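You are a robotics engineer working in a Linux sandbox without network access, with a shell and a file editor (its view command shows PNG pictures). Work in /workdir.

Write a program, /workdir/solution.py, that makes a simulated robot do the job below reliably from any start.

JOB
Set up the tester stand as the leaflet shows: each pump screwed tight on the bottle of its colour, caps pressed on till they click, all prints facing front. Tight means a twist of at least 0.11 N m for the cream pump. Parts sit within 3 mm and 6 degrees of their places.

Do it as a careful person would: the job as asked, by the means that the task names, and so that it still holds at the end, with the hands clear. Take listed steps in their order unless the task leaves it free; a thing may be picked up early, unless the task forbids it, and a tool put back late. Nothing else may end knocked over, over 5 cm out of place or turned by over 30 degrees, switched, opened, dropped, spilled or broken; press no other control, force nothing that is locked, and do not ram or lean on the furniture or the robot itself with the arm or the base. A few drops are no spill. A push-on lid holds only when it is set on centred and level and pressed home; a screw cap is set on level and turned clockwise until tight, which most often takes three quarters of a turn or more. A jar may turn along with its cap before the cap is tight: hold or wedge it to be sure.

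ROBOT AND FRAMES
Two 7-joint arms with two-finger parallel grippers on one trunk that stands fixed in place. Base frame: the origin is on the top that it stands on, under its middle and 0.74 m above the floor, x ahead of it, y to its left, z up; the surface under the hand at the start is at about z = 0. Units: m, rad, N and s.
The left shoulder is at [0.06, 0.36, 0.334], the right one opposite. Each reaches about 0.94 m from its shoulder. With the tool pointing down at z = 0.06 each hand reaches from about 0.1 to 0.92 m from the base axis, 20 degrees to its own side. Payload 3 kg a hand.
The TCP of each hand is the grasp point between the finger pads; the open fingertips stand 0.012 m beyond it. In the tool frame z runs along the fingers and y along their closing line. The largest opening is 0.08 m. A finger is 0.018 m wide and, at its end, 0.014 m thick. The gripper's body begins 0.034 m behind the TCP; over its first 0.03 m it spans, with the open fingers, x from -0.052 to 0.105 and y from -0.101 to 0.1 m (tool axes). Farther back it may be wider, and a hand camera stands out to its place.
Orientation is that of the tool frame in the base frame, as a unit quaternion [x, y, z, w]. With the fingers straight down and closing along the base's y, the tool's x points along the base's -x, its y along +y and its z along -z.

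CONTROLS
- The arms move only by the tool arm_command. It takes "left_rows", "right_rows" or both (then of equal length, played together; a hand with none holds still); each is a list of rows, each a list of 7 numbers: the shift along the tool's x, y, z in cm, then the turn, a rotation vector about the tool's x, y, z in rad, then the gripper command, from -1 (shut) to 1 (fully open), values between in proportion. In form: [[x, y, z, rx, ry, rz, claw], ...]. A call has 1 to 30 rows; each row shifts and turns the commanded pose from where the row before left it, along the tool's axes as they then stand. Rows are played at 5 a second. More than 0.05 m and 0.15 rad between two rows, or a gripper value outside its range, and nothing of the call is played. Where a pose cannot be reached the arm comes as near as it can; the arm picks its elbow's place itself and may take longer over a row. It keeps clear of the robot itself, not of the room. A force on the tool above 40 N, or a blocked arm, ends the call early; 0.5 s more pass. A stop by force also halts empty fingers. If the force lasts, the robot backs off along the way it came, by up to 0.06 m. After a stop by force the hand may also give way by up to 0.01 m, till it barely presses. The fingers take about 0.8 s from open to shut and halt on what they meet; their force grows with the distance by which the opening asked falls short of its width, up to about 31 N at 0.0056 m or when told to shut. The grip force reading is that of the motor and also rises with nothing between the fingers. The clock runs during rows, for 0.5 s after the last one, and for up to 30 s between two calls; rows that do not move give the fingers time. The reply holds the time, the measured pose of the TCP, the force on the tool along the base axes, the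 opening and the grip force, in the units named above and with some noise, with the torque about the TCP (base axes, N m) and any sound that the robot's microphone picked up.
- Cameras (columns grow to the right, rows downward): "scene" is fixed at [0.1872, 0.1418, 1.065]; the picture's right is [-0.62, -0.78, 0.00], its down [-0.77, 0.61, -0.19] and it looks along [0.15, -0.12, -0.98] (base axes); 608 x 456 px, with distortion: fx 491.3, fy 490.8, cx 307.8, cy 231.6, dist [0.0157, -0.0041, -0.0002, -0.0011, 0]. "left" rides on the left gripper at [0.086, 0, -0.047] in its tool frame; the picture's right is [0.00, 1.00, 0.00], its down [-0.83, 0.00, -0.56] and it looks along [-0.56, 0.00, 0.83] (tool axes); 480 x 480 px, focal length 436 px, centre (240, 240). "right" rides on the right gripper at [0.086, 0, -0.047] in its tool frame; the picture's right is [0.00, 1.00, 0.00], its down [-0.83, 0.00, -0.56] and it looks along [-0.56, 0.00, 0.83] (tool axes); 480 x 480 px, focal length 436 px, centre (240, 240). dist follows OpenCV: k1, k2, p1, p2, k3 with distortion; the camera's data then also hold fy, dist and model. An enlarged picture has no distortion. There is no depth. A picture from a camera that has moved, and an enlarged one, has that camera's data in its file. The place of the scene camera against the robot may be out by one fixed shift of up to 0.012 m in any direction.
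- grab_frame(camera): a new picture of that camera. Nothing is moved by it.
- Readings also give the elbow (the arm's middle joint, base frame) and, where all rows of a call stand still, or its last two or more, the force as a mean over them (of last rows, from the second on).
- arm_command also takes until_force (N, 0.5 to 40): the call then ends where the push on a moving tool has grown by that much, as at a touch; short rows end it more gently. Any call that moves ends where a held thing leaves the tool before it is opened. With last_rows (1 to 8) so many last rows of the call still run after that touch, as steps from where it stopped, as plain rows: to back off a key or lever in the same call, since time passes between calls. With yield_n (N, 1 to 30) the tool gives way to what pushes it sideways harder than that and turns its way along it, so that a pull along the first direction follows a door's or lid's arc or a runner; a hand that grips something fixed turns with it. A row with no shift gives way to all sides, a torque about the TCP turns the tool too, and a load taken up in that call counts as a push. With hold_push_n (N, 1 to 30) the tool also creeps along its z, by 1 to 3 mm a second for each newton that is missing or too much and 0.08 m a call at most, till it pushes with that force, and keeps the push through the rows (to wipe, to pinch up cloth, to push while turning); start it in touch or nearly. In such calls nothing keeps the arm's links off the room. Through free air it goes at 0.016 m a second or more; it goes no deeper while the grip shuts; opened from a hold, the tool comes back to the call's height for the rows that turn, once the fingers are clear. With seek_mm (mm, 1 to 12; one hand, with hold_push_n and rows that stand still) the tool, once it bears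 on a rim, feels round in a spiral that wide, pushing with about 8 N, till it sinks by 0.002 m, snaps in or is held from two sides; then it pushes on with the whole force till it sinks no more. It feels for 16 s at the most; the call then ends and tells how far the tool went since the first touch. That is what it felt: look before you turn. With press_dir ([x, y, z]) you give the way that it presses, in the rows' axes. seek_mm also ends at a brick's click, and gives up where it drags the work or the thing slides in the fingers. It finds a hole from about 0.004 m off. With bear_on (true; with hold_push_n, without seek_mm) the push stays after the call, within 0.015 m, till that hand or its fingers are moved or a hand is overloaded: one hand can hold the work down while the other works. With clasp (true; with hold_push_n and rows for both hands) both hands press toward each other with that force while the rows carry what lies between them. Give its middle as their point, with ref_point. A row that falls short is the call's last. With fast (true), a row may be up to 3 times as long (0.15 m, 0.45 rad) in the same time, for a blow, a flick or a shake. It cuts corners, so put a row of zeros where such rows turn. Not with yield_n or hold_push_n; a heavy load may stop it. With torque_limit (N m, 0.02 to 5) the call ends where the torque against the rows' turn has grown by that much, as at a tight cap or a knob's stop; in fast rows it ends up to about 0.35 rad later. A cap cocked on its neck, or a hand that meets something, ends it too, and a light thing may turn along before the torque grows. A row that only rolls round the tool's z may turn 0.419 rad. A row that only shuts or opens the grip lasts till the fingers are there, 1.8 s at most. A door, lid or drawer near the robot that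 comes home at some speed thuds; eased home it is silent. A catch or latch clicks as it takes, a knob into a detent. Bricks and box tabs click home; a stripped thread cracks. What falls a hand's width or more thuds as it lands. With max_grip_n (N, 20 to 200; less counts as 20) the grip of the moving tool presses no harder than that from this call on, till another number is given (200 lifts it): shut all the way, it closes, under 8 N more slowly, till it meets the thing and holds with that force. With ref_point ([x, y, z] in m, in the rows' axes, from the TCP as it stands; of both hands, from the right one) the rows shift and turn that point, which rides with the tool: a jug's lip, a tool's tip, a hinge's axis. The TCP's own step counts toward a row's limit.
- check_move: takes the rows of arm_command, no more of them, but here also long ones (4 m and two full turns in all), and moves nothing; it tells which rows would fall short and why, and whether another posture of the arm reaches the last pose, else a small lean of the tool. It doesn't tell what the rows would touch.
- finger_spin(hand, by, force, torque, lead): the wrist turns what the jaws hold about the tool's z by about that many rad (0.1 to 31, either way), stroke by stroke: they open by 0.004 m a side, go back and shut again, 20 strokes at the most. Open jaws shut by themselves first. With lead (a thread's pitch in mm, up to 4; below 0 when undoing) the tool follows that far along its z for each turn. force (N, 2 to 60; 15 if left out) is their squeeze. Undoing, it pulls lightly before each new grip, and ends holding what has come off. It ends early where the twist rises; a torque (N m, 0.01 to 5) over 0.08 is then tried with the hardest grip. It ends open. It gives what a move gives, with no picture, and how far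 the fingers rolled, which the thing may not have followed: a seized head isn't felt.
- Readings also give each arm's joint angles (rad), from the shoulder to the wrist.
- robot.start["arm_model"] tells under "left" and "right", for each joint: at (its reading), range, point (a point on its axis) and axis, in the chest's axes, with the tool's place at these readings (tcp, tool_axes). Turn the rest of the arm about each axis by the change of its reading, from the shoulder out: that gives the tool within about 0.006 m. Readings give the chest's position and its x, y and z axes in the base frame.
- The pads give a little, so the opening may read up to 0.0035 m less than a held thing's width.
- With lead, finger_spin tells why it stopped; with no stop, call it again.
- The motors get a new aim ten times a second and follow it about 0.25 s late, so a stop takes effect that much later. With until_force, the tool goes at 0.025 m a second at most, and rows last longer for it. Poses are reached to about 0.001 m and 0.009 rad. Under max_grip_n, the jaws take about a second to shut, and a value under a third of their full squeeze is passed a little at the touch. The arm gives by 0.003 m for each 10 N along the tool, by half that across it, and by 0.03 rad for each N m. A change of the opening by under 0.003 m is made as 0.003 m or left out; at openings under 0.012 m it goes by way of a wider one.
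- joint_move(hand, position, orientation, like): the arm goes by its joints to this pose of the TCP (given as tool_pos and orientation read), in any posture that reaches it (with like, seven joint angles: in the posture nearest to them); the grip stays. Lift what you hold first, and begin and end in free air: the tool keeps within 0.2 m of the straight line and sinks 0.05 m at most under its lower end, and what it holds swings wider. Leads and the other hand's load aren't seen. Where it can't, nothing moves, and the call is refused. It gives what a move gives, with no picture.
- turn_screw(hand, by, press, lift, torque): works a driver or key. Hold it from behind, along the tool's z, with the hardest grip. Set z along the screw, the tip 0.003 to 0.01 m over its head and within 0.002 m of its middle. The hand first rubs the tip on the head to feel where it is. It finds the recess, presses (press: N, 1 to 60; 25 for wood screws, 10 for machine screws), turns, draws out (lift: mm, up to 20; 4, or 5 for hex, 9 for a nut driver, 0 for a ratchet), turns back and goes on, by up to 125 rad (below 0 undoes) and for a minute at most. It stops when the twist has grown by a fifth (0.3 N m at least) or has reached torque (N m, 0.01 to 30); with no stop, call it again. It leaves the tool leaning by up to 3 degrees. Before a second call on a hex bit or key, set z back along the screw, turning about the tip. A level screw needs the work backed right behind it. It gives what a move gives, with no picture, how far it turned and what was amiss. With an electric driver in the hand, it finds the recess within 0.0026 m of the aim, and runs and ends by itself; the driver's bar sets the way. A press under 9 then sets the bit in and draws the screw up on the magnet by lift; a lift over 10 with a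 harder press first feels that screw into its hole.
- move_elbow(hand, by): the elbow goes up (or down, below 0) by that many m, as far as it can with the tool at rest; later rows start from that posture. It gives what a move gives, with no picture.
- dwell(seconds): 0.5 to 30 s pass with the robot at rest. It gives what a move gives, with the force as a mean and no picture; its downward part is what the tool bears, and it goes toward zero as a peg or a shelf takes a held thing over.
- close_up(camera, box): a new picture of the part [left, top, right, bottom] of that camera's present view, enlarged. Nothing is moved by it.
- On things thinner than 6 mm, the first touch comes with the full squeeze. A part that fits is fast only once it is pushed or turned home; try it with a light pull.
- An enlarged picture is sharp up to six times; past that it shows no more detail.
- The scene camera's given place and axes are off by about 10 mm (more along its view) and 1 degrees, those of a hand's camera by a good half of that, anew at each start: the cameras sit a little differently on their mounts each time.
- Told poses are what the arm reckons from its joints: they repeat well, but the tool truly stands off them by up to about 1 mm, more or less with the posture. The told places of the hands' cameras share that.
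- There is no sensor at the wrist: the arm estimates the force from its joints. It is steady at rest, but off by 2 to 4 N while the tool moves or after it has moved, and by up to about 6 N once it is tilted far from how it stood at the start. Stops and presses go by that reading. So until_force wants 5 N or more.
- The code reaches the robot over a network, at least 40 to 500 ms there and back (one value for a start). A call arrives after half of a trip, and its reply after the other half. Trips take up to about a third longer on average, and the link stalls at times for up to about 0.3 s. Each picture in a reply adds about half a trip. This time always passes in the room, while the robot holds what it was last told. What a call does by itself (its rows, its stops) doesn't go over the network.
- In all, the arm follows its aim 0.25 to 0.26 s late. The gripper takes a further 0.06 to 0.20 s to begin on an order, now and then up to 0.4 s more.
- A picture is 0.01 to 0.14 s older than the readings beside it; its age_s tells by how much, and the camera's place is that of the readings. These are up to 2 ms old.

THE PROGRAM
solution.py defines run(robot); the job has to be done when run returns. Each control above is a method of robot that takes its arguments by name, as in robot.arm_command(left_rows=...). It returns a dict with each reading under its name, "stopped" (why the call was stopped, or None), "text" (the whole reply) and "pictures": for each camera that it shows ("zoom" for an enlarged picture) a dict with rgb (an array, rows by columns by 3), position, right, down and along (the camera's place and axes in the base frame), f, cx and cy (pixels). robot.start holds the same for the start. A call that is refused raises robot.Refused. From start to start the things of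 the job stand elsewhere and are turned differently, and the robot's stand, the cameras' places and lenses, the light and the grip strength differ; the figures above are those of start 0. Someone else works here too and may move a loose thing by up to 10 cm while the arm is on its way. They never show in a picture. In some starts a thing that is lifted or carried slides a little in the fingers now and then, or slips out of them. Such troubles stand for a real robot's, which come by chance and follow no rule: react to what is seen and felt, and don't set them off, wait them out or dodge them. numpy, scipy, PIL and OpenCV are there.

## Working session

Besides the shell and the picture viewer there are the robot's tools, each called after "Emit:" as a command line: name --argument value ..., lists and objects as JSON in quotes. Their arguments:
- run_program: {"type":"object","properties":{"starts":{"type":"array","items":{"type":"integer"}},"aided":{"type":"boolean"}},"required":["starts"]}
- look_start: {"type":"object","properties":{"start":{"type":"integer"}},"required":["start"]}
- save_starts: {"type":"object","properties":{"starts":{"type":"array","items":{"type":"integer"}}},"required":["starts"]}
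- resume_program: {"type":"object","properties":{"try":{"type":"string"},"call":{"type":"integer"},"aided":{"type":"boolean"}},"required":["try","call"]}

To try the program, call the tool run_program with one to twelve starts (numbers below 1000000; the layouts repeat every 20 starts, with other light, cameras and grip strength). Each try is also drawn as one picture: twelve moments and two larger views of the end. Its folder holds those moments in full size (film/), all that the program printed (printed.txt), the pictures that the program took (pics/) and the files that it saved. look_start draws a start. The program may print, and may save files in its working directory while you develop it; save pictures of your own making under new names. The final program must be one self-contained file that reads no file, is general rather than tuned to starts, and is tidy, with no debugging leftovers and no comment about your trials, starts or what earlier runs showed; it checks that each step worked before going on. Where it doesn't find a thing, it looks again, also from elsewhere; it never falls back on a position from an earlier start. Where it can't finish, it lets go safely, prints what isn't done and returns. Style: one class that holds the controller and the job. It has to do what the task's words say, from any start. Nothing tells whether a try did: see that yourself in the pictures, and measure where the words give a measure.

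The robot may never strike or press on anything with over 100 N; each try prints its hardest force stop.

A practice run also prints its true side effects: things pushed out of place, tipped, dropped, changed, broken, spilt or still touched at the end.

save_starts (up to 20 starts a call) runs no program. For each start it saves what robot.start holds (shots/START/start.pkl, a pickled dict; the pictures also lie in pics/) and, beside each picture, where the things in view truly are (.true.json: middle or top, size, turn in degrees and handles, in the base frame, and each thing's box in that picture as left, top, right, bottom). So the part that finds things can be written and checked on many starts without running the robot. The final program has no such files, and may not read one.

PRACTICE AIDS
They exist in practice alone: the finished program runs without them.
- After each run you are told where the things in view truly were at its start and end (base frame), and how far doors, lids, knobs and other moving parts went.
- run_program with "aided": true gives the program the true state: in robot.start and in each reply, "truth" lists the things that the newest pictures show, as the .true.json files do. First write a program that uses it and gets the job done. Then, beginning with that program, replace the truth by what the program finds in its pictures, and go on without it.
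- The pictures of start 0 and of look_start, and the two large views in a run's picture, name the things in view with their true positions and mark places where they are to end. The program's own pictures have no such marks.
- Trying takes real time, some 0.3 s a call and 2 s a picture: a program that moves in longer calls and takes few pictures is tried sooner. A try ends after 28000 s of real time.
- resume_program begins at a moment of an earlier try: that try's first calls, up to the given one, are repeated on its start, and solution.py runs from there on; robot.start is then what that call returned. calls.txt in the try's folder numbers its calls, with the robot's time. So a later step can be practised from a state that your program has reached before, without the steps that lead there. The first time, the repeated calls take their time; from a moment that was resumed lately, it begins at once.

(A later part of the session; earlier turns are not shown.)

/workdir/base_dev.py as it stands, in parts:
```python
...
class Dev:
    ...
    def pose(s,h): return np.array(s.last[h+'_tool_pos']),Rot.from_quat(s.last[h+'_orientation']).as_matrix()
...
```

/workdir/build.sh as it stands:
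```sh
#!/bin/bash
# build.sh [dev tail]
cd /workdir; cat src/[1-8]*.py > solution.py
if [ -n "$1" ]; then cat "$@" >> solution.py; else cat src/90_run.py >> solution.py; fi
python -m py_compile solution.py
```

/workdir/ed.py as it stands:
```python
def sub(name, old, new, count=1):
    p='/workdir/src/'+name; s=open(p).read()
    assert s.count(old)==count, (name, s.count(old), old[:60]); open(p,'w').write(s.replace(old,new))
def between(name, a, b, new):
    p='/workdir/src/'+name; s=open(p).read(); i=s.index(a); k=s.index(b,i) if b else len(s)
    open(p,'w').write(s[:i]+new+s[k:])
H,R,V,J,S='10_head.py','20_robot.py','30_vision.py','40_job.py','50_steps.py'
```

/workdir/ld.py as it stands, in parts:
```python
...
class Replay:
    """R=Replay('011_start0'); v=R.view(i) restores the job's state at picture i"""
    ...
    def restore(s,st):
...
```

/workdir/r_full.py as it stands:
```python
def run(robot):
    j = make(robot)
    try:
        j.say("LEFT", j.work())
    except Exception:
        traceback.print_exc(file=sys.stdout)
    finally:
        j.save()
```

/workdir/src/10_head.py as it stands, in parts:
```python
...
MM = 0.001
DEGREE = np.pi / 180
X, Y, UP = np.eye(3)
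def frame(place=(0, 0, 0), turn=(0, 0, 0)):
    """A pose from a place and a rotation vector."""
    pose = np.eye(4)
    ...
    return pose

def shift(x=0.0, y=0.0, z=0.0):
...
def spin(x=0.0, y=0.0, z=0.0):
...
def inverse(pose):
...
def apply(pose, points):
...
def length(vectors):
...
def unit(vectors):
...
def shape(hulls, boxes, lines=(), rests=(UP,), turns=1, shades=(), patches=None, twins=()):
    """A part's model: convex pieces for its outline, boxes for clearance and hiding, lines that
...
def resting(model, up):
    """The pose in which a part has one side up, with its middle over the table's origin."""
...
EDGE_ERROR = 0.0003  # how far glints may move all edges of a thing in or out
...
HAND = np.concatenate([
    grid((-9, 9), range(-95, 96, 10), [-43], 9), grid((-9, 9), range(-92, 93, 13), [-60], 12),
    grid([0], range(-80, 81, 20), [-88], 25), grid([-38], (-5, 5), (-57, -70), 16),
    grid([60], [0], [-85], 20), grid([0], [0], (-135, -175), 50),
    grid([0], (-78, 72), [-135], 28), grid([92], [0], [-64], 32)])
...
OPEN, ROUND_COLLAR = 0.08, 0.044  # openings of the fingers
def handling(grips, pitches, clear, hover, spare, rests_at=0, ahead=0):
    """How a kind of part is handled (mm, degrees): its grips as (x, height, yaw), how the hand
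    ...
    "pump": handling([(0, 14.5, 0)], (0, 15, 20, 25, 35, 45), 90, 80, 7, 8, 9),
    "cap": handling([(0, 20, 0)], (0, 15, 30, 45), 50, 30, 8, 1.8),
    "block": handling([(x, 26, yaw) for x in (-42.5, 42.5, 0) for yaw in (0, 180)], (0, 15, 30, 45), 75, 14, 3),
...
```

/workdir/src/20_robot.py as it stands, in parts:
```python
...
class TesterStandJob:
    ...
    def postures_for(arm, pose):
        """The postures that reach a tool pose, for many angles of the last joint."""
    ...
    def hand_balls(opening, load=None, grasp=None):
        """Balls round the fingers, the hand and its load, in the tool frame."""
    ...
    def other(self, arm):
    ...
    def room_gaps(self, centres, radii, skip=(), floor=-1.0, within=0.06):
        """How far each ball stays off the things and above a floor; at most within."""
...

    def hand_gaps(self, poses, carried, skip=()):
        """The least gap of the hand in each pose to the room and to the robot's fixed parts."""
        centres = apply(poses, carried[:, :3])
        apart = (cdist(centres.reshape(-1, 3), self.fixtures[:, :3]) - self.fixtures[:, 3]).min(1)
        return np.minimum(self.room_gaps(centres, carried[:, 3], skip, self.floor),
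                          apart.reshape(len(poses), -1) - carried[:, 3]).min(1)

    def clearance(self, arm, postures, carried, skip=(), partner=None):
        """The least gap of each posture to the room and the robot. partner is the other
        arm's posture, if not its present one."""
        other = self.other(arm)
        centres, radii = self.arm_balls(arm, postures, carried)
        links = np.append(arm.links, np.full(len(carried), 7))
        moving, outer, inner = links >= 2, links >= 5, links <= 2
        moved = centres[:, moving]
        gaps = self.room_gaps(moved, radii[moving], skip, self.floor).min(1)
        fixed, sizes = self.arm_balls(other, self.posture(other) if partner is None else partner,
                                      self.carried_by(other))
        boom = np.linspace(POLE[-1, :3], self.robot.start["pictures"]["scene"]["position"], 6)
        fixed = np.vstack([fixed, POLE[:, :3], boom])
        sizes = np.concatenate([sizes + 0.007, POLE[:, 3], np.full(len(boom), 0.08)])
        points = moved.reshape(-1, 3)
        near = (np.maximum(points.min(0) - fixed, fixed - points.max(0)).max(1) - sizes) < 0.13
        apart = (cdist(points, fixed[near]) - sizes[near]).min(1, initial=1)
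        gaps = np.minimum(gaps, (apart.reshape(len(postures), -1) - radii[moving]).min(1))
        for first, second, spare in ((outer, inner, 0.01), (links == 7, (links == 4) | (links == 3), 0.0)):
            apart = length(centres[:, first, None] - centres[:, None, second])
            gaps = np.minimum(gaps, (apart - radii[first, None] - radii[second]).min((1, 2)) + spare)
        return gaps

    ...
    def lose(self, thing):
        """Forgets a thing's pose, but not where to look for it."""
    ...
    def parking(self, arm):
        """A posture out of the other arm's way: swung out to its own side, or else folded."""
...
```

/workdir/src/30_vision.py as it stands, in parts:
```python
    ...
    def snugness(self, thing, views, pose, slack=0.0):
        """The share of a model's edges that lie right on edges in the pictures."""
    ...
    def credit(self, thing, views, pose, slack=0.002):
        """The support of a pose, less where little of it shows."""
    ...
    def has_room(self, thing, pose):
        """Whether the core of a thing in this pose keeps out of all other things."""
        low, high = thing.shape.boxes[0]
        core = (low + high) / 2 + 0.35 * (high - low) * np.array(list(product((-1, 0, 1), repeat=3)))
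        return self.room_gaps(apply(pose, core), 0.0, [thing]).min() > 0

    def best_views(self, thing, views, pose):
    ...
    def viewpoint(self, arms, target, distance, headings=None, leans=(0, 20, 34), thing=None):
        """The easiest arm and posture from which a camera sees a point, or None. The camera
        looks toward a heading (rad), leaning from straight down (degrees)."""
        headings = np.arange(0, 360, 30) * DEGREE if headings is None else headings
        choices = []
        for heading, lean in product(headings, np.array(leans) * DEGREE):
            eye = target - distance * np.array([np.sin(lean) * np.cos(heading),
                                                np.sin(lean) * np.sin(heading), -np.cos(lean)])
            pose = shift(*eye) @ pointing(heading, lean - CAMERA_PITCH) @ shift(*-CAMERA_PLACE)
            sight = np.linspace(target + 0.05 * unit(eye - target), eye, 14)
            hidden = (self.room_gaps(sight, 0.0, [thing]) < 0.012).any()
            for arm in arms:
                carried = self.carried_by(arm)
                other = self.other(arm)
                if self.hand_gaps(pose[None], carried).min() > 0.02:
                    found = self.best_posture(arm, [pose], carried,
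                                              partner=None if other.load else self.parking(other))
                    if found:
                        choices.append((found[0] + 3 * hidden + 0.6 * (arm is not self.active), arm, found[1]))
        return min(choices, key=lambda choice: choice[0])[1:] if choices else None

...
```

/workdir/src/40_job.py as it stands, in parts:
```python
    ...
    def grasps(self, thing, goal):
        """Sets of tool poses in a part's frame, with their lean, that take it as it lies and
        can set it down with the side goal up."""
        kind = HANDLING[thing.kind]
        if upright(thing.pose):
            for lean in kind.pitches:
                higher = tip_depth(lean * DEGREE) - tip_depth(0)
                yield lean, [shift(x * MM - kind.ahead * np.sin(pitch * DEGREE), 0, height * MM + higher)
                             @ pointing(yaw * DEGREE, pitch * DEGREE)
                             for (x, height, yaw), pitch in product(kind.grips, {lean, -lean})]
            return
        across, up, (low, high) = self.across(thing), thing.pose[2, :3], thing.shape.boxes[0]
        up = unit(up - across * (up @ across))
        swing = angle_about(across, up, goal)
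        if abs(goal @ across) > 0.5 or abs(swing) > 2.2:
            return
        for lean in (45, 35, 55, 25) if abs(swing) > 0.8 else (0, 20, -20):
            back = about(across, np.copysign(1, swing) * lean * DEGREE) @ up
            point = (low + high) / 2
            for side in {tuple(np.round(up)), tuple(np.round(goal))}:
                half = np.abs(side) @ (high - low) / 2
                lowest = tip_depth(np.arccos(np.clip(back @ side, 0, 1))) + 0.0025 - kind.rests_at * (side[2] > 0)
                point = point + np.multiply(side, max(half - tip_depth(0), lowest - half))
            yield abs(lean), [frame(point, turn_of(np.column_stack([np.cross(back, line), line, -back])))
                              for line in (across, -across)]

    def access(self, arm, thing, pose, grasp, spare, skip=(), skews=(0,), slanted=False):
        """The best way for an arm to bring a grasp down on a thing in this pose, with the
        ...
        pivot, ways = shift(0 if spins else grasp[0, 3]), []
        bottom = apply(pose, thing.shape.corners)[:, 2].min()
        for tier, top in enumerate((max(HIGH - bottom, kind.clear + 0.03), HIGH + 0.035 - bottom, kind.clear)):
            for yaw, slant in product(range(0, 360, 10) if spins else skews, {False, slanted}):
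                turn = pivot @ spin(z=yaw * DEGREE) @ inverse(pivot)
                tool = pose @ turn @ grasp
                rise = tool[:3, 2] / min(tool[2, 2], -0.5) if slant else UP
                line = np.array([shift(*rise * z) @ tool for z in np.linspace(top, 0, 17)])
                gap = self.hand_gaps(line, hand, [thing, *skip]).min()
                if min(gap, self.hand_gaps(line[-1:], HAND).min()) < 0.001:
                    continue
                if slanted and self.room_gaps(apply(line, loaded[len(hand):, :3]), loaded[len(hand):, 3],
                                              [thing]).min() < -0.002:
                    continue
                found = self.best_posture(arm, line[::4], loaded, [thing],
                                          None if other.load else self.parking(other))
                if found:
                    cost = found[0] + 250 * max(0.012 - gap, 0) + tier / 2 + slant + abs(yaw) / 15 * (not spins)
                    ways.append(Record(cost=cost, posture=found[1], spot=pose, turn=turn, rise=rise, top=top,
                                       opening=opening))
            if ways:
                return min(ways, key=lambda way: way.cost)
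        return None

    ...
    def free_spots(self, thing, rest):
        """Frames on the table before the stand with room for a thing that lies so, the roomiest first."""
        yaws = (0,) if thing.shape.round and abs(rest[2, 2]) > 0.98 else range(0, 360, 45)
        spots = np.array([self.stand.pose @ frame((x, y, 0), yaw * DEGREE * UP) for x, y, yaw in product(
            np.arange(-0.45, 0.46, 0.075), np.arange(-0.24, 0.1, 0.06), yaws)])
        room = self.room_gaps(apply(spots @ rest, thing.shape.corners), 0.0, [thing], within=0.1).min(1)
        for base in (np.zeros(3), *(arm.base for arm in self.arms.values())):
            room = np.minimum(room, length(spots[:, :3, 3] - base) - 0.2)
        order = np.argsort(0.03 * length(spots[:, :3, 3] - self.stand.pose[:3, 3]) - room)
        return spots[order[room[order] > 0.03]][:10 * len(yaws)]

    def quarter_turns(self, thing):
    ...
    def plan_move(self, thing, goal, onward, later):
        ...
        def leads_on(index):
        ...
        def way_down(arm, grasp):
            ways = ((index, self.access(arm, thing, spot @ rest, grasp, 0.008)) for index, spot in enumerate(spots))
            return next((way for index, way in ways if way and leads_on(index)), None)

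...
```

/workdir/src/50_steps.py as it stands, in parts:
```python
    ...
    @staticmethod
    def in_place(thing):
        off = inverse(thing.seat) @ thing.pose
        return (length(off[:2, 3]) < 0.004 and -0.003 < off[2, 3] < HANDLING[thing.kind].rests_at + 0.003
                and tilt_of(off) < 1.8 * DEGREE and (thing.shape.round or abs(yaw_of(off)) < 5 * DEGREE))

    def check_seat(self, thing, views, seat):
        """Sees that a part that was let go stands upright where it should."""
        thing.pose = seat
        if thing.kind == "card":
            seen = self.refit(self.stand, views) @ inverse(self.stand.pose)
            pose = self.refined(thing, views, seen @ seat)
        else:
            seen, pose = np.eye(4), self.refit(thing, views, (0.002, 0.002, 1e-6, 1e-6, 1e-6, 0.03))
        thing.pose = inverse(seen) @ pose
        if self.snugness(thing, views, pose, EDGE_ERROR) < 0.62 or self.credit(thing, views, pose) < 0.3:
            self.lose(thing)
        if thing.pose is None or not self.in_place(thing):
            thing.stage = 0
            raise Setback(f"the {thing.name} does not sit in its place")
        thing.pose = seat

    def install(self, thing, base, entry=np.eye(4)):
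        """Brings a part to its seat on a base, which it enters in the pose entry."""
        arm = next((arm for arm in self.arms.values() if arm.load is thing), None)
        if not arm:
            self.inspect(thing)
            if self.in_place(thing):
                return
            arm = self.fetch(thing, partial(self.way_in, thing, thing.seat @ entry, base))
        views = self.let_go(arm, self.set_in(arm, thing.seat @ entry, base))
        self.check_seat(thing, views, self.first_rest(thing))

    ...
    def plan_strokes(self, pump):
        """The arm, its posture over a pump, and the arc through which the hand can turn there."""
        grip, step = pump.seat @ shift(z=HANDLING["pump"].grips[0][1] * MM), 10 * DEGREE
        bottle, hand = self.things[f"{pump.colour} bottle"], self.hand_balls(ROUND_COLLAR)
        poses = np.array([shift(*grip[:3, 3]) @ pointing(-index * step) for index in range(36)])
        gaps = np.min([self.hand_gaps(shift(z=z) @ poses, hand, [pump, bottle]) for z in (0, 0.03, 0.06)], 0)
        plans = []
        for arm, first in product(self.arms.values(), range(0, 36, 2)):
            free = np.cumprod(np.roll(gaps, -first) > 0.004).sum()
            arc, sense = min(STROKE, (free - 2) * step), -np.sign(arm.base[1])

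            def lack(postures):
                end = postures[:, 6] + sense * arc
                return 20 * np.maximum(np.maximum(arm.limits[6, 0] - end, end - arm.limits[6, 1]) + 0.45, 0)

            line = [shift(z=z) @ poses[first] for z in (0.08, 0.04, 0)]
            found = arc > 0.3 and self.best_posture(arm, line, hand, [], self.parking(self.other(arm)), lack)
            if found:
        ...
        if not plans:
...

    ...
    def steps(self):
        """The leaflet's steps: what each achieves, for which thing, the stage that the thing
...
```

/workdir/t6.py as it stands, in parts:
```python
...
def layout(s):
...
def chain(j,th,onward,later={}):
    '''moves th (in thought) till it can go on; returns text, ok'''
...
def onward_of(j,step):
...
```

View /workdir/pics/a.png

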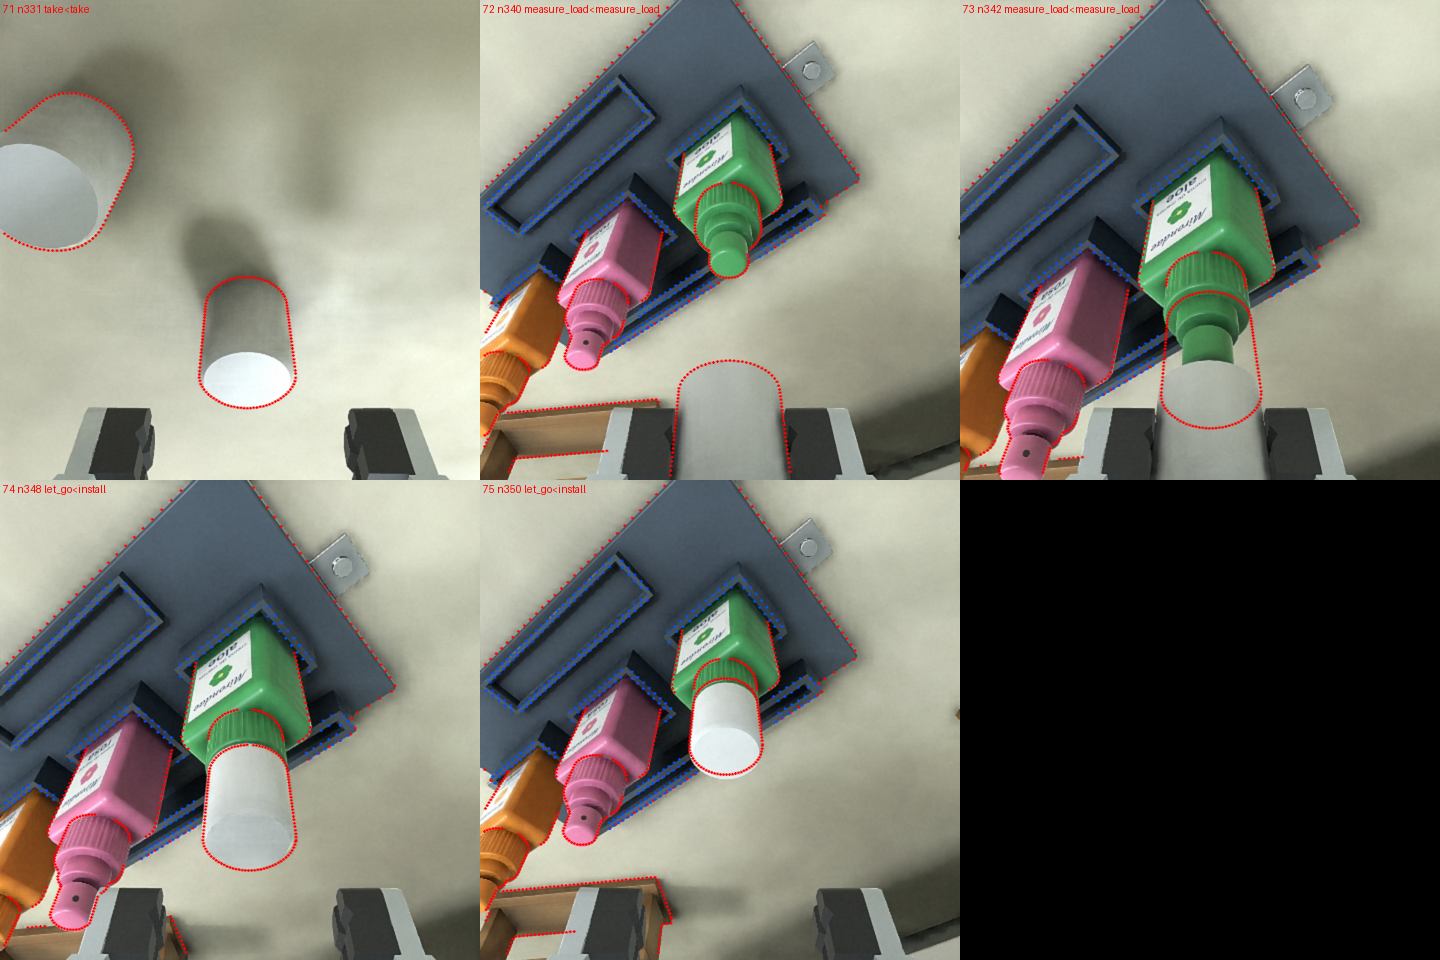

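```bash
cd /workdir && cat > t47.py <<'E'
from ld import *
R=Replay('021_start1016'); j=R.j; R.restore(R.d['end']); j.floor=0; j.readings=R.d['calls'][-1]['reply']
th=j.things['cap 2']; print(th.pose[:3,3],th.pose[2,:3],th.votes,[ (t.name,t.pose[:3,3].round(3)) for t in j.things.values() if t.kind=='cap'])
arm=j.arms['right']
for lean,gs in j.grasps(th,UP):
    for g in gs:
        for a in j.arms.values():
            t=time.time(); w=j.access(a,th,th.pose,g,0.011,[],(0,),True); print(lean,g[:3,2].round(2),a.hand,w and round(w.cost,1),f'{time.time()-t:.1f}',end=' | ')
        # why
        out=[]
        for yaw in range(0,360,10):
            tool=th.pose@spin(z=yaw*DEGREE)@g; line=np.array([shift(z=z)@tool for z in np.linspace(0.05,0,9)])
            gap=j.hand_gaps(line,j.hand_balls(0.049),[th]).min(); P=j.postures_for(arm,tool)
            if gap>0 and len(P): out.append((yaw,round(gap/MM),len(P),round(j.clearance(arm,P,j.hand_balls(OPEN)[-5:-1],[th],j.parking(j.other(arm))).max()/MM)))
        print(out)
E
OMP_NUM_THREADS=1 python t47.py
```

```text
[ 0.1995 -0.317   0.    ] [0. 0. 1.] [  0.     -14.3349] [('cap 1', array([ 0.359, -0.015,  0.111])), ('cap 2', array([ 0.2  , -0.317,  0.   ])), ('cap 3', array([ 0.391, -0.427,  0.   ]))]
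0 [ 0.  0. -1.] left None 0.8 | 0 [ 0.  0. -1.] right None 0.8 | []
15 [-0.26  0.   -0.97] left None 0.8 | 15 [-0.26  0.   -0.97] right None 0.8 | []
15 [ 0.26  0.   -0.97] left None 0.8 | 15 [ 0.26  0.   -0.97] right None 0.8 | []
30 [-0.5   0.   -0.87] left None 0.8 | 30 [-0.5   0.   -0.87] right None 0.8 | []
30 [ 0.5   0.   -0.87] left None 0.8 | 30 [ 0.5   0.   -0.87] right None 0.8 | []
45 [-0.71  0.   -0.71] left None 0.8 | 45 [-0.71  0.   -0.71] right None 0.9 | []
45 [ 0.71  0.   -0.71] left None 0.9 | 45 [ 0.71  0.   -0.71] right None 0.9 | []
```

```bash
cd /workdir && cat >> t47.py <<'E'
print([(t.name,t.pose[:3,3].round(3)) for t in j.things.values() if t.pose is not None and length(t.pose[:2,3]-th.pose[:2,3])<0.25])
for lean,gs in j.grasps(th,UP):
    for g in gs:
        out=[]
        for yaw in range(0,360,30):
            tool=th.pose@spin(z=yaw*DEGREE)@g; hb=j.hand_balls(0.049); C=apply(tool[None],hb[:,:3])
            out.append((round(j.room_gaps(C,hb[:,3],[th],0).min()/MM),round(j.hand_gaps(tool[None],hb,[th])[0]/MM),len(j.postures_for(arm,tool))))
        print(lean,out)
E
sed -i 's/^for lean,gs in j.grasps(th,UP):\n    for g in gs:\n        for a/XX/' t47.py; OMP_NUM_THREADS=1 python t47.py | tail -8
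```

```text
[('orange bottle', array([ 0.36 , -0.185,  0.012])), ('orange pump', array([ 0.36 , -0.185,  0.094])), ('cap 2', array([ 0.2  , -0.317,  0.   ])), ('cap 3', array([ 0.391, -0.427,  0.   ]))]
0 [(8, -75, 0), (8, -82, 0), (8, -43, 0), (8, -60, 0), (8, -64, 0), (8, -33, 0), (8, -16, 0), (8, -17, 0), (8, -26, 0), (8, -61, 0), (8, -66, 0), (8, -35, 0)]
15 [(9, -57, 40), (9, -61, 48), (9, -35, 59), (9, -50, 47), (9, -67, 2), (9, -65, 0), (9, -49, 0), (9, -51, 0), (9, -60, 0), (9, -75, 0), (9, -59, 39), (9, -26, 53)]
15 [(9, -79, 0), (9, -88, 0), (9, -58, 0), (9, -70, 0), (9, -58, 37), (9, -17, 63), (9, -1, 66), (9, -1, 73), (9, -4, 68), (9, -50, 45), (9, -71, 4), (9, -68, 0)]
30 [(10, -36, 0), (10, -38, 0), (10, -23, 0), (10, -41, 50), (10, -67, 56), (10, -88, 0), (10, -86, 0), (10, -92, 0), (10, -90, 0), (10, -74, 50), (10, -51, 60), (10, -18, 12)]
30 [(0, -92, 0), (0, -98, 0), (0, -87, 0), (0, -74, 47), (0, -51, 62), (0, -5, 15), (0, 0, 0), (0, 0, 0), (0, 0, 0), (0, -41, 54), (0, -69, 55), (0, -93, 0)]
45 [(10, -12, 75), (10, -13, 88), (10, -8, 38), (10, -32, 0), (10, -66, 43), (10, -89, 46), (10, -110, 0), (10, -124, 0), (10, -97, 27), (10, -74, 58), (10, -43, 0), (10, -6, 30)]
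45 [(-29, -110, 0), (-29, -124, 0), (-29, -94, 30), (-29, -74, 63), (-29, -43, 0), (-29, -29, 20), (-29, -29, 55), (-29, -29, 55), (-29, -29, 24), (-29, -32, 0), (-29, -68, 45), (-29, -92, 45)]
```

```bash
cd /workdir && cat t32.py | head -30; cat > t48.py <<'E'
from ld import *
R=Replay('021_start1013'); j=R.j; R.restore(R.d['end']); j.floor=0; j.readings=R.d['calls'][-1]['reply']
th=j.things['green bottle']; print(th.pose,th.votes)
for goal in (UP,unit(th.pose[2,:3])):
  for lean,gs in j.grasps(th,goal):
    for g in gs:
        tool=th.pose@g; hb=j.hand_balls(0.052); line=np.array([shift(z=z)@tool for z in np.linspace(0.06,0,7)]); C=apply(line,hb[:,:3])
        print(goal.round(),lean,tool[:3,2].round(2),tool[:3,0].round(2),'room',round(j.room_gaps(C,hb[:,3],[th],0).min()/MM),'fix',round(j.hand_gaps(line,hb,[th]).min()/MM),end=' ')
        for arm in j.arms.values():
            P=j.postures_for(arm,tool); print(arm.hand,len(P),len(P) and round(j.clearance(arm,P,hb[-5:-1],[th],j.parking(j.other(arm))).max()/MM),end=' ')
        print()
E
OMP_NUM_THREADS=1 python t48.py; grep -n "take\|SETB" runs/021_start1013/notes.txt | head -4 | cut -c1-200; sed -n '/take/,$p' runs/021_start1013/moves.txt | grep -B8 "left the tool" | cut -c1-170
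```

```text
from ld import *
import re
for run in sorted(glob.glob('runs/019_*')):
    L=[l for l in open(run+'/notes.txt') if 'short of its aim' in l]
    if not L: continue
    R=Replay(run[5:]); j=R.j; cs=R.d['calls']
    for l in L:
        n=int(re.match(r'\[(\d+)',l)[1]); c=[c for c in cs if c['n']<=n and c['by']!='REFUSED'][-1]
        R.restore(R.log[c['p']-1]['state']); j.readings=c['reply']; arm=j.arms[c['hand']]; q=j.posture(arm)
        car=j.hand_balls(j.width(arm)); cen,rad=j.arm_balls(arm,q,car); links=np.append(arm.links,np.full(len(car),7))
        gp=(cdist(cen,POLE[:,:3])-POLE[:,3]-rad[:,None]); gp[links<2]=9; k,kk=np.unravel_index(gp.argmin(),gp.shape)
        o=j.other(arm); oc,orad=j.arm_balls(o,j.posture(o),car); go=(cdist(cen,oc)-orad-rad[:,None])[links>=2].min()
        own=(cdist(cen[links>=6],cen[links<=2])-rad[links>=6,None]-rad[links<=2]).min()
        own2=(cdist(cen[links==7],cen[(links==3)|(links==4)])-rad[links==7,None]-rad[(links==3)|(links==4)]).min()
        print(run[9:],n,l.split('SETBACK')[1].strip(),c['by'][:30]); print('   q',q.round(2),'tool',j.tool(arm)[:3,3].round(3),f'pole {gp.min():.3f} link {links[k]} ball {kk} other {go:.3f} own {own:.3f} {own2:.3f} lim',np.minimum(q-arm.limits[:,0],arm.limits[:,1]-q).min().round(3))
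[[ 0.7996 -0.     -0.6006  0.1571]
 [-0.6006  0.     -0.7996 -0.1849]
 [ 0.      1.      0.      0.016 ]
 [ 0.      0.      0.      1.    ]] [ 0.     -1.8084]
[0. 0. 1.] 45 [ 0.42  0.57 -0.71] [0.42 0.57 0.71] room 8 fix -131 left 38 -126 right 0 0 
[0. 0. 1.] 45 [ 0.42  0.57 -0.71] [-0.42 -0.57 -0.71] room -32 fix -131 left 13 -126 right 0 0 
[0. 0. 1.] 35 [ 0.34  0.46 -0.82] [0.49 0.65 0.57] room 7 fix -120 left 47 -128 right 0 0 
[0. 0. 1.] 35 [ 0.34  0.46 -0.82] [-0.49 -0.65 -0.57] room -12 fix -128 left 15 -128 right 0 0 
[0. 0. 1.] 55 [ 0.49  0.65 -0.57] [0.34 0.46 0.82] room 6 fix -128 left 32 -111 right 20 -94 
[0. 0. 1.] 55 [ 0.49  0.65 -0.57] [-0.34 -0.46 -0.82] room -51 fix -128 left 8 -111 right 35 -94 
[0. 0. 1.] 25 [ 0.25  0.34 -0.91] [0.54 0.72 0.42] room 7 fix -98 left 50 -119 right 0 0 
[0. 0. 1.] 25 [ 0.25  0.34 -0.91] [-0.54 -0.72 -0.42] room 7 fix -117 left 19 -119 right 0 0 
[0. 1. 0.] 0 [ 0. -0. -1.] [0.6 0.8 0. ] room 8 fix -4 left 60 1 right 14 18 
[0. 1. 0.] 0 [ 0. -0. -1.] [-0.6 -0.8 -0. ] room 8 fix -70 left 38 1 right 6 18 
[0. 1. 0.] 20 [ 0.21  0.27 -0.94] [0.56 0.75 0.34] room 7 fix -58 left 57 -77 right 0 0 
[0. 1. 0.] 20 [ 0.21  0.27 -0.94] [-0.56 -0.75 -0.34] room 7 fix -88 left 25 -77 right 0 0 
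[0. 1. 0.] 20 [-0.21 -0.27 -0.94] [ 0.56  0.75 -0.34] room 3 fix 3 left 84 52 right 52 60 
[0. 1. 0.] 20 [-0.21 -0.27 -0.94] [-0.56 -0.75  0.34] room 7 fix -45 left 46 53 right 29 29 
3:[51 101s p23]    take green bottle left up [0. 0. 1.] grasp [ 0.  0. 72.] [-0. -0. -1.] cost 0.5 top 0.135 votes [ 0.5 -0.9]
5:[61 116s p25] SETBACK the green bottle slipped out of the fingers
7:[68 128s p27] SETBACK no arm can take the green bottle to its place
8:[68 128s p27] SETBACK no arm can take the green bottle to its place
50 101s p22 l joint swing<swing<travel<take_turn<look_at<inspect< [0.1572, -0.097, 0.2134] F [-0.9, 0.7, 0.2] w 0.0801  
52 103s p23 l joint swing<travel<take_turn<take<take<fetch<instal [0.1654, -0.1399, 0.2072] F [-0.2, 0.7, -0.6] w 0.0801  
53 104s p23 l arm_c set_fingers<take<take<fetch<install<attempt<a [0.1653, -0.1397, 0.2071] F [-0.1, 0.7, -0.6] w 0.066  
55 107s p24 l arm_c glide<take<take<fetch<install<attempt<attempt [0.1652, -0.1399, 0.1197] F [-0.5, -0.5, -0.3] w 0.066  
57 110s p25 l arm_c glide<grip<take<take<fetch<install<attempt<at [0.1655, -0.1404, 0.0716] F [-0.8, -0.5, 1.4] w 0.066  
58 111s p25 l arm_c glide<settle<grip<take<take<fetch<install<att [0.1653, -0.1398, 0.0721] F [-1.0, -0.3, 1.4] w 0.066  
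59 113s p25 l arm_c set_fingers<grip<take<take<fetch<install<atte [0.1653, -0.14, 0.0723] F [-1.2, -0.7, 1.5] w 0.0425  
60 115s p25 l arm_c glide<lift<take<take<fetch<install<attempt<at [0.165, -0.1398, 0.102] F [-0.4, 0.5, -1.8] w 0.0425  
61 116s p25 l arm_c glide<lift<take<take<fetch<install<attempt<at [0.1656, -0.1394, 0.1795] F [-1.6, 0.7, 0.1] w 0.0055 stopped in row 5 (left hand): the held thing left 
```

```bash
cd /workdir && cat > t48.py <<'E'
from ld import *
R=Replay('021_start1013'); j=R.j; R.restore(R.d['end']); j.floor=0; j.readings=R.d['calls'][-1]['reply']
th=j.things['green bottle']; goal=unit(th.pose[2,:3]); rest=resting(th.shape,goal); spots=j.free_spots(th,rest); print(len(spots),spots[::8,:2,3])
for lean,gs in j.grasps(th,goal):
    for g in gs:
        for arm in j.arms.values():
            w=[j.access(arm,th,th.pose,g,s,[],(0,),True) for s in (0.011,0.004)]
            print(lean,g[:3,3].round(3),g[:3,2].round(2),arm.hand,[x and round(x.cost,1) for x in w])
            if any(w): print('   down',sum(bool(j.access(arm,th,s@rest,g,0.008)) for s in spots))
E
OMP_NUM_THREADS=1 python t48.py
```

```text
80 [[ 0.4918 -0.6038]
 [ 0.5873 -0.6144]
 [ 0.5448 -0.6568]
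 [ 0.4918 -0.6038]
 [ 0.6297 -0.572 ]
 [ 0.5343 -0.5614]
 [ 0.6722 -0.5296]
 [ 0.7146 -0.4872]
 [ 0.4388 -0.5507]
 [ 0.7146 -0.4872]]
0 [0.    0.004 0.041] [ 0. -1. -0.] left [None, None]
0 [0.    0.004 0.041] [ 0. -1. -0.] right [None, None]
0 [0.    0.004 0.041] [ 0. -1. -0.] left [None, None]
0 [0.    0.004 0.041] [ 0. -1. -0.] right [None, None]
20 [0.    0.004 0.041] [ 0.   -0.94 -0.34] left [None, None]
20 [0.    0.004 0.041] [ 0.   -0.94 -0.34] right [None, None]
20 [0.    0.004 0.041] [ 0.   -0.94 -0.34] left [None, None]
20 [0.    0.004 0.041] [ 0.   -0.94 -0.34] right [None, None]
20 [0.    0.004 0.041] [ 0.   -0.94  0.34] left [np.float64(3.8), np.float64(3.8)]
   down 0
20 [0.    0.004 0.041] [ 0.   -0.94  0.34] right [None, None]
20 [0.    0.004 0.041] [ 0.   -0.94  0.34] left [None, None]
20 [0.    0.004 0.041] [ 0.   -0.94  0.34] right [None, None]
```

```bash
cd /workdir && python - <<'E'
from ed import *
between(R,'    def hand_gaps(','    def clearance(','''    def hand_gaps(self, poses, carried, skip=()):
        """The least gaps of the hand in some poses: to the room, and to the zone round the
        robot's fixed parts in which the arm tends to hold back."""
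        centres = apply(poses, carried[:, :3])
        apart = (cdist(centres.reshape(-1, 3), self.fixtures[:, :3]) - self.fixtures[:, 3]).min(1)
        return (self.room_gaps(centres, carried[:, 3], skip, self.floor).min(),
                (apart.reshape(len(poses), -1) - carried[:, 3]).min())

''')
sub(J,'''                gap = self.hand_gaps(line, hand, [thing, *skip]).min()
                if min(gap, self.hand_gaps(line[-1:], HAND).min()) < 0.001:
                    continue
''','''                gap, zone = self.hand_gaps(line, hand, [thing, *skip])
                if gap < 0.001 or zone < -0.015 or self.hand_gaps(line[-1:], HAND)[0] < 0.001:
                    continue
''')
sub(J,'''                    cost = found[0] + 250 * max(0.012 - gap, 0) + tier / 2 + slant + abs(yaw) / 15 * (not spins)
''','''                    cost = (found[0] + 250 * max(0.012 - min(gap, zone), 0) + 3 * (zone < 0)
                            + tier / 2 + slant + abs(yaw) / 15 * (not spins))
''')
sub(S,'''        gaps = np.min([self.hand_gaps(shift(z=z) @ poses, hand, [pump, bottle]) for z in (0, 0.03, 0.06)], 0)
''','''        heights = np.array([shift(z=z) for z in (0, 0.03, 0.06)])
        gaps = np.array([min(self.hand_gaps(heights @ pose, hand, [pump, bottle])) for pose in poses])
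''')
sub(V,"if self.hand_gaps(pose[None], carried).min() > 0.02:","if min(self.hand_gaps(pose[None], carried)) > 0.02:")
# pump in its seat
sub(V,'''        """Whether the core of a thing in this pose keeps out of all other things."""
''','''        """Whether a thing in this pose sits in its seat, or its core keeps out of all other things."""
''')
sub(V,"        return self.room_gaps(apply(pose, core), 0.0, [thing]).min() > 0\n","        return self.in_place(thing, pose) or self.room_gaps(apply(pose, core), 0.0, [thing]).min() > 0\n")
sub(S,'''    def in_place(thing):
        off = inverse(thing.seat) @ thing.pose
''','''    def in_place(thing, pose):
        if thing.seat is None or pose is None:
            return False
        off = inverse(thing.seat) @ pose
''')
sub(S,'''        if self.snugness(thing, views, pose, EDGE_ERROR) < 0.62 or self.credit(thing, views, pose) < 0.3:
            self.lose(thing)
        if thing.pose is None or not self.in_place(thing):
''','''        coloured = thing.kind == "pump" or self.credit(thing, views, pose) > 0.3  # a pump has its bottle's colour
        if self.snugness(thing, views, pose, EDGE_ERROR) < 0.62 or not coloured:
            self.lose(thing)
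        if not self.in_place(thing, thing.pose):
''')
sub(S,"            if self.in_place(thing):\n","            if self.in_place(thing, thing.pose):\n")
# spots per arm, more leans
sub(J,"        return spots[order[room[order] > 0.03]][:10 * len(yaws)]\n","        return spots[order[room[order] > 0.03]]\n")
sub(J,'''            ways = ((index, self.access(arm, thing, spot @ rest, grasp, 0.008)) for index, spot in enumerate(spots))
''','''            near = np.flatnonzero(length(spots[:, :3, 3] - arm.base) < 0.7)[:80]
            ways = ((index, self.access(arm, thing, spots[index] @ rest, grasp, 0.008)) for index in near)
''')
sub(J,"else (0, 20, -20):","else (0, 20, -20, 35, -35, 50, -50):")
sub(H,'"cap": handling([(0, 20, 0)], (0, 15, 30, 45), 50, 30, 8, 1.8),','"cap": handling([(0, 20, 0)], (0, 15, 22, 30, 45, 53), 50, 30, 8, 1.8),')
E
./build.sh dev.py r_full.py; cat > t49.py <<'E'
from ld import *
import t6
for run,name in (('021_start1013','green bottle'),('021_start1016','cap 2')):
    R=Replay(run); j=R.j; R.restore(R.d['end']); j.floor=0; j.readings=R.d['calls'][-1]['reply']; th=j.things[name]; t=time.time()
    st=[s for s in j.steps() if s.thing is th][0]; th.votes[0]=5
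    o,p=t6.chain(j,th,t6.onward_of(j,st)); print(run,o,p and (p[0].hand,p[1][:3,2].round(2),p[2].cost),f'{time.time()-t:.0f}s')
E
OMP_NUM_THREADS=1 timeout 560 python t49.py
```

```text
021_start1013 [] None 3s
021_start1016 [] ('left', array([ 0.37,  0.  , -0.93]), np.float64(3.3612112208604)) 16s
```

```bash
cd /workdir && cat > t48.py <<'E'
from ld import *
R=Replay('021_start1013'); j=R.j; R.restore(R.d['end']); j.floor=0; j.readings=R.d['calls'][-1]['reply']
th=j.things['green bottle']; goal=unit(th.pose[2,:3]); rest=resting(th.shape,goal); spots=j.free_spots(th,rest); print(len(spots),spots[::8,:2,3].round(2).tolist())
for arm in j.arms.values(): print(arm.hand,(length(spots[:, :3, 3] - arm.base) < 0.7).sum())
print([(t.name,t.pose[:2,3].round(2)) for t in j.things.values() if t.pose is not None])
E
OMP_NUM_THREADS=1 python t48.py
```

```text
81 [[0.49, -0.6], [0.59, -0.61], [0.54, -0.66], [0.49, -0.6], [0.63, -0.57], [0.53, -0.56], [0.67, -0.53], [0.71, -0.49], [0.44, -0.55], [0.71, -0.49], [0.76, -0.44]]
left 0
right 75
[('stand', array([ 0.4 , -0.17])), ('room', array([ 0.4 , -0.17])), ('leaflet', array([ 0.56, -0.01])), ('rest', array([0.21, 0.08])), ('rack', array([ 0.64, -0.32])), ('card', array([0.21, 0.08])), ('block', array([ 0.34, -0.31])), ('green bottle', array([ 0.16, -0.18])), ('green pump', array([ 0.66, -0.37])), ('pink bottle', array([0.08, 0.06])), ('pink pump', array([ 0.62, -0.27])), ('orange bottle', array([ 0.22, -0.08])), ('orange pump', array([ 0.64, -0.32])), ('cap 1', array([ 0.57, -0.44])), ('cap 2', array([ 0.5 , -0.41])), ('cap 3', array([ 0.46, -0.46]))]
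```

```bash
cd /workdir && python - <<'E'
from ed import *
between(J,'        spots = np.array([self.stand.pose @ frame(','    def quarter_turns','''        spots = self.stand.pose @ np.array([frame((x, y, 0), yaw * DEGREE * UP) for x, y, yaw in product(
            np.arange(-0.55, 0.56, 0.05), np.arange(-0.33, 0.13, 0.05), yaws)])
        room = self.room_gaps(apply(spots @ rest, thing.shape.corners), 0.0, [thing], within=0.1).min(1)
        for base, radius in ((0, 0.14), *((arm.base, 0.17) for arm in self.arms.values())):
            room = np.minimum(room, (length(spots[:, :3, 3] - base) - radius) * 0.7)
        order = np.argsort(0.03 * length(spots[:, :3, 3] - self.stand.pose[:3, 3]) - room)
        return spots[order[room[order] > 0.012]]

''')
E
./build.sh dev.py r_full.py;  OMP_NUM_THREADS=1 python t48.py | head -3;  OMP_NUM_THREADS=1 timeout 560 python t49.py
```

```text
674 [[0.34, -0.58], [0.55, -0.58], [0.38, -0.61], [0.52, -0.61], [0.62, -0.58], [0.41, -0.65], [0.59, -0.61], [0.48, -0.65], [0.8, -0.47], [0.55, -0.65], [0.69, -0.58], [0.66, -0.61], [0.45, -0.69], [0.52, -0.69], [0.62, -0.65], [0.59, -0.69], [0.8, -0.54], [0.76, -0.58], [0.3, -0.54], [0.83, -0.51], [0.73, -0.61], [0.55, -0.58], [0.48, -0.72], [0.87, -0.47], [0.69, -0.65], [0.55, -0.72], [0.66, -0.69], [0.62, -0.72], [0.52, -0.76], [0.59, -0.76], [0.55, -0.79], [0.55, -0.58], [0.66, -0.54], [0.62, -0.58], [0.83, -0.44], [0.66, -0.54], [0.59, -0.54], [0.3, -0.47], [0.41, -0.58], [0.69, -0.51], [0.27, -0.51], [0.69, -0.51], [0.48, -0.58], [0.45, -0.54], [-0.23, -0.01], [0.69, -0.51], [0.8, -0.4], [0.8, -0.4], [0.73, -0.47], [0.27, -0.44], [0.62, -0.51], [0.13, -0.15], [0.62, -0.51], [-0.19, -0.05], [0.73, -0.47], [0.34, -0.44], [0.45, -0.05], [0.55, -0.15], [-0.19, 0.02], [0.62, -0.51], [0.73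, -0.47], [0.23, -0.47], [0.23, -0.26], [0.45, -0.47], [0.55, -0.51], [0.76, -0.44], [0.16, -0.19], [0.16, -0.05], [0.38, -0.47], [-0.08, -0.15], [0.52, -0.4], [0.2, -0.23], [-0.05, -0.19], [0.45, -0.33], [-0.15, -0.08], [0.23, 0.16], [0.06, -0.15], [0.27, -0.3], [0.16, -0.12], [-0.05, 0.16], [-0.12, -0.12], [0.41, -0.51], [0.02, 0.16], [0.76, -0.37], [-0.15, 0.06]]
left 166
right 586
021_start1013 ['l[0.1.0.]c4+11'] ('left', array([ 0.  , -0.71, -0.71]), np.float64(2.9241912070715843)) 3s
021_start1016 [] ('left', array([ 0.37,  0.  , -0.93]), np.float64(3.3612112208604)) 16s
```

```bash
cd /workdir && python - <<'E'
from ed import *
between(J,'            near = np.flatnonzero(length(spots[:, :3, 3] - arm.base)','        skews = (0, -30','''            best = None
            for index in np.flatnonzero(length(spots[:, :3, 3] - arm.base) < 0.7)[:100]:
                way = self.access(arm, thing, spots[index] @ rest, grasp, 0.008)
                if way and (not best or way.cost < best.cost - 1) and leads_on(index):
                    best = way
                if best and best.cost < 4:
                    break
            return best

''')
E
./build.sh dev.py r_full.py; cat > t50.py <<'E'
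# stress test: a part lies somewhere after a fall; is there a plan?
from ld import *
import t6
def case(seed):
    r=np.random.default_rng(seed); s=seed%20; j=t6.layout(s); steps=[st for st in j.steps()[2:] if st.action.func==j.install]
    k=r.integers(len(steps)-1); th=steps[k].thing
    for st in steps[:k]: st.thing.pose=st.thing.seat
    origin=(th.pose if th.pose is not None else th.seat)[:3,3]*[1,1,0]; seat=th.seat[:3,3]*[1,1,0]
    for _ in range(500):
        u=r.random(); p=origin+r.normal(0,0.05,3) if u<0.5 else seat+r.normal(0,0.09,3) if u<0.75 else origin+(seat-origin)*r.random()+r.normal(0,0.05,3)
        up=th.shape.rests[r.integers(len(th.shape.rests))]; up=up if th.kind=='pump' else up*r.choice([-1,1]) if not (th.kind=='bottle' and up[2]) else up
        pose=frame(p*[1,1,0],UP*r.uniform(0,6.28))@resting(th.shape,up); C=apply(pose,th.shape.corners); C=np.vstack([C,(C[:,None]+C[None]).reshape(-1,3)/2])
        if j.room_gaps(C,0.0,[th]).min()>0.002 and min(length(C[:,:2]-b[:2]).min()-rr for b,rr in ((np.zeros(3),0.06),*((a.base,0.085) for a in j.arms.values())))>0: break
    th.pose=pose; th.votes[0]=5
    return j,th,steps[k],up
if __name__=='__main__':
    for seed in range(int(sys.argv[1]),int(sys.argv[2]),int(sys.argv[3])):
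        j,th,st,up=case(seed); t=time.time(); p0=th.pose; gap=j.room_gaps(apply(p0,th.shape.corners),0.0,[th]).min()
        o,p=t6.chain(j,th,t6.onward_of(j,st))
        print(seed,'OK  ' if p else 'FAIL',th.name,up.round(1),p0[:2,3].round(2),'st',apply(inverse(j.stand.pose),p0[None,:3,3])[0,:2].round(2),f'gap {gap/MM:.0f}',o,p and f'{p[2].cost:.0f}',f'{time.time()-t:.0f}s',flush=True)
E
(OMP_NUM_THREADS=1 nohup timeout 1500 python t50.py 0 200 2 > o1.txt 2>&1 &) ; (OMP_NUM_THREADS=1 nohup timeout 1500 python t50.py 1 200 2 > o2.txt 2>&1 &) ; grep -n -B3 -A5 "SETBACK" runs/021_start1019/notes.txt | cut -c1-200;  grep -n -B4 -A3 "SETBACK" runs/021_start1008/notes.txt | cut -c1-200
```

```text
61-[520 1034s p97] REFUSED joint_move it found no way there; nothing moved
62-[524 1048s p98]    load 97 card SLID [ 1.8 -0.8  1.7] [-0.2  0.  -0.3] err [-0.1  0.2  1.2] yaw -0.4 tilt 0.4/0 base [-0.9  0.4]
63-[527 1052s p100]    load 99 card SLID [-1.2 -0.1 -1.8] [-0.1  0.1  0.1] err [-0.4 -0.6 -0.9] yaw -0.2 tilt 0.5/1 base [-0.4  0.1]
64:[535 1064s p102] SETBACK the card does not sit in its place
65-[535 1064s p102]    take card left up [0.   0.04 1.  ] grasp [  0.   0. 170.] [ 0.  0. -1.] cost 0.9 top 0.123 votes [1.1 0. ]
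66-[557 1108s p106]    load 105 card SLID [ 0.2 -0.2  0.6] [ 0.1 -0.1  0.1] err [ 0.1 -1.6  0.4] yaw -0.2 tilt 0.2/0 base [ 0.3 -0. ]
67-[560 1111s p108]    load 107 card SLID [ 0.3  0.2 -0.2] [ 0. -0. -0.] err [-0.2 -0.9  0.3] yaw -0.3 tilt 0.2/0 base [-0.3 -0.2]
68-[568 1125s p110] done the card in its slot right err [ 0.4 -0.7  0. ] yaw -0.1 tilt 0.0/0 
69-[575 1141s p111] LEFT []
30-[290 578s p62] done the orange pump on its bottle right err [-0.3  0.6  0. ] tilt 0.0/0 
31-[322 665s p63] STOP finger_spin the twist at the wrist rose to the torque asked for
32-[329 686s p65] done the orange pump screwed tight right err [-0.3  0.6  0. ] tilt 0.0/0 
33-[329 686s p65]    take cap 1 right up [-0.  0.  1.] grasp [ 0.  0. 20.] [ 0.  0. -1.] cost 1.3 top 0.135 votes [  0.  -17.8]
34:[334 698s p67] SETBACK the cap 1 is no longer where it was seen
35-[340 708s p69]    locate cap 1 ('up [0. 0. 1.] merit 0.73', 'err [-0.6 -0.2 -0.5] tilt 0.0/0')
36-[340 708s p69]    take cap 1 right up [0. 0. 1.] grasp [ 0.  0. 20.] [ 0.  0. -1.] cost 1.3 top 0.135 votes [ 0. -2.]
37-[353 733s p72]    load 71 cap 1  [ 0.4 -0.2  0. ] [-0. -0.  0.] err [-0.7 -0.4  0.2] tilt 0.2/0 base [ 0.4 -0.4]
--
48-[422 831s p81]    take cap 3 right up [0. 0. 1.] grasp [ 0.  0. 20.] [ 0.  0. -1.] cost 1.4 top 0.135 votes [  0.  -12.8]
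49-[436 858s p84]    load 83 cap 3  [-0.3 -0.3  0. ] [0. 0. 0.] err [-0.7 -0.7 -0.2] tilt 0.4/0 base [0.4 0. ]
50-[438 860s p85]    load 84 cap 3  [-0.4 -0.2 -0. ] [-0.  0.  0.] err [-0.  -0.2  0.3] tilt 0.3/0 base [0.3 0.1]
51-[442 866s p85] SEEK None {'time': 883.2, 'the right tool went since the first touch': [0.0003, -0.0001, 0.0]}
52:[442 883s p85] SETBACK the cap 3 stopped 7 mm short of its seat
53-[445 887s p86]    load 85 cap 3  [ 0.1 -0.2  0. ] [ 0. -0.  0.] err [-0.8  0.1  0.1] tilt 0.3/1 base [0.3 0.4]
54-[447 890s p87]    load 86 cap 3  [-0.1 -0.5  0. ] [ 0. -0.  0.] err [-0.8 -0.1  0.1] tilt 0.3/1 base [0.2 0.7]
55-[457 904s p89] done a cap on the orange pump right err [-1.3 -0.4  0.3] tilt 0.0/0 
```

```bash
cd /workdir && python - <<'E'
from ld import *
R=Replay('021_start1019')
for i in (99,100,101,102,108,109): print(i,R.log[i]['by'],[(t['centre'],t['yaw'],t['tilt']) for t in R.log[i]['truth'] if t['name']=='poster card'])
for run,idx in (('021_start1008',(65,66,67,68)),('021_start1009',range(75,86))):
    R=Replay(run)
    for i in idx:
        if 'take' in R.log[i]['by'] or 'search' in R.log[i]['by']: print(i,R.log[i]['by'],R.log[i]['state']['things']['cap 1'][0] is not None and R.log[i]['state']['things']['cap 1'][0][:2,3],[t['centre'] for t in R.log[i]['truth'] if t['name']=='dust cap'])
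E
cat o1.txt o2.txt
```

```text
99 side_view<measure_load [([0.419, -0.001, 0.131], -90.0, 1)]
100 let_go<install [([0.417, 0.0, 0.102], -90.0, 2)]
101 let_go<install [([0.417, 0.0, 0.102], -90.0, 2)]
102 take<take [([0.417, 0.0, 0.102], -90.0, 2)]
108 let_go<install [([0.42, 0.0, 0.102], -90.0, 0)]
109 let_go<install [([0.42, 0.0, 0.102], -90.0, 0)]
65 take<take [ 0.4736 -0.3462] [[0.474, -0.346, 0.015], [0.454, -0.464, 0.015], [0.591, -0.508, 0.015]]
66 take<take [ 0.4732 -0.3461] [[0.566, -0.342, 0.015], [0.454, -0.464, 0.015], [0.591, -0.508, 0.015]]
67 look_at<search False [[0.566, -0.342, 0.015], [0.454, -0.464, 0.015], [0.591, -0.508, 0.015]]
68 look_at<search False [[0.566, -0.342, 0.015], [0.454, -0.464, 0.015], [0.591, -0.508, 0.015]]
81 take<take [ 0.4088 -0.3529] [[0.387, -0.286, 0.015], [0.416, -0.366, 0.015], [0.49, -0.46, 0.015]]
82 look_at<search False [[0.387, -0.286, 0.015], [0.416, -0.366, 0.015], [0.49, -0.46, 0.015]]
83 look_at<search False [[0.387, -0.286, 0.015], [0.416, -0.366, 0.015], [0.49, -0.46, 0.015]]
84 take<take [ 0.4167 -0.3669] [[0.387, -0.286, 0.015], [0.416, -0.366, 0.015], [0.49, -0.46, 0.015]]
85 take<take [ 0.4166 -0.3669] [[0.387, -0.286, 0.015], [0.416, -0.366, 0.015], [0.49, -0.46, 0.015]]
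0 OK   cap 3 [1. 0. 0.] [ 0.27 -0.3 ] st [ 0.4  -0.09] gap 60 [] 2 2s
2 OK   cap 3 [0. 0. 1.] [ 0.21 -0.16] st [ 0.36 -0.15] gap 60 [] 2 7s
4 FAIL cap 2 [-1. -0. -0.] [ 0.54 -0.1 ] st [0.05 0.15] gap 54 [] None 3s
6 FAIL pink pump [ 1.   0.  -0.3] [ 0.34 -0.18] st [ 0.28 -0.02] gap 8 [] None 2s
1 FAIL pink pump [ 1.   0.  -0.3] [ 0.5 -0.3] st [0.1  0.14] gap 4 [] None 2s
```

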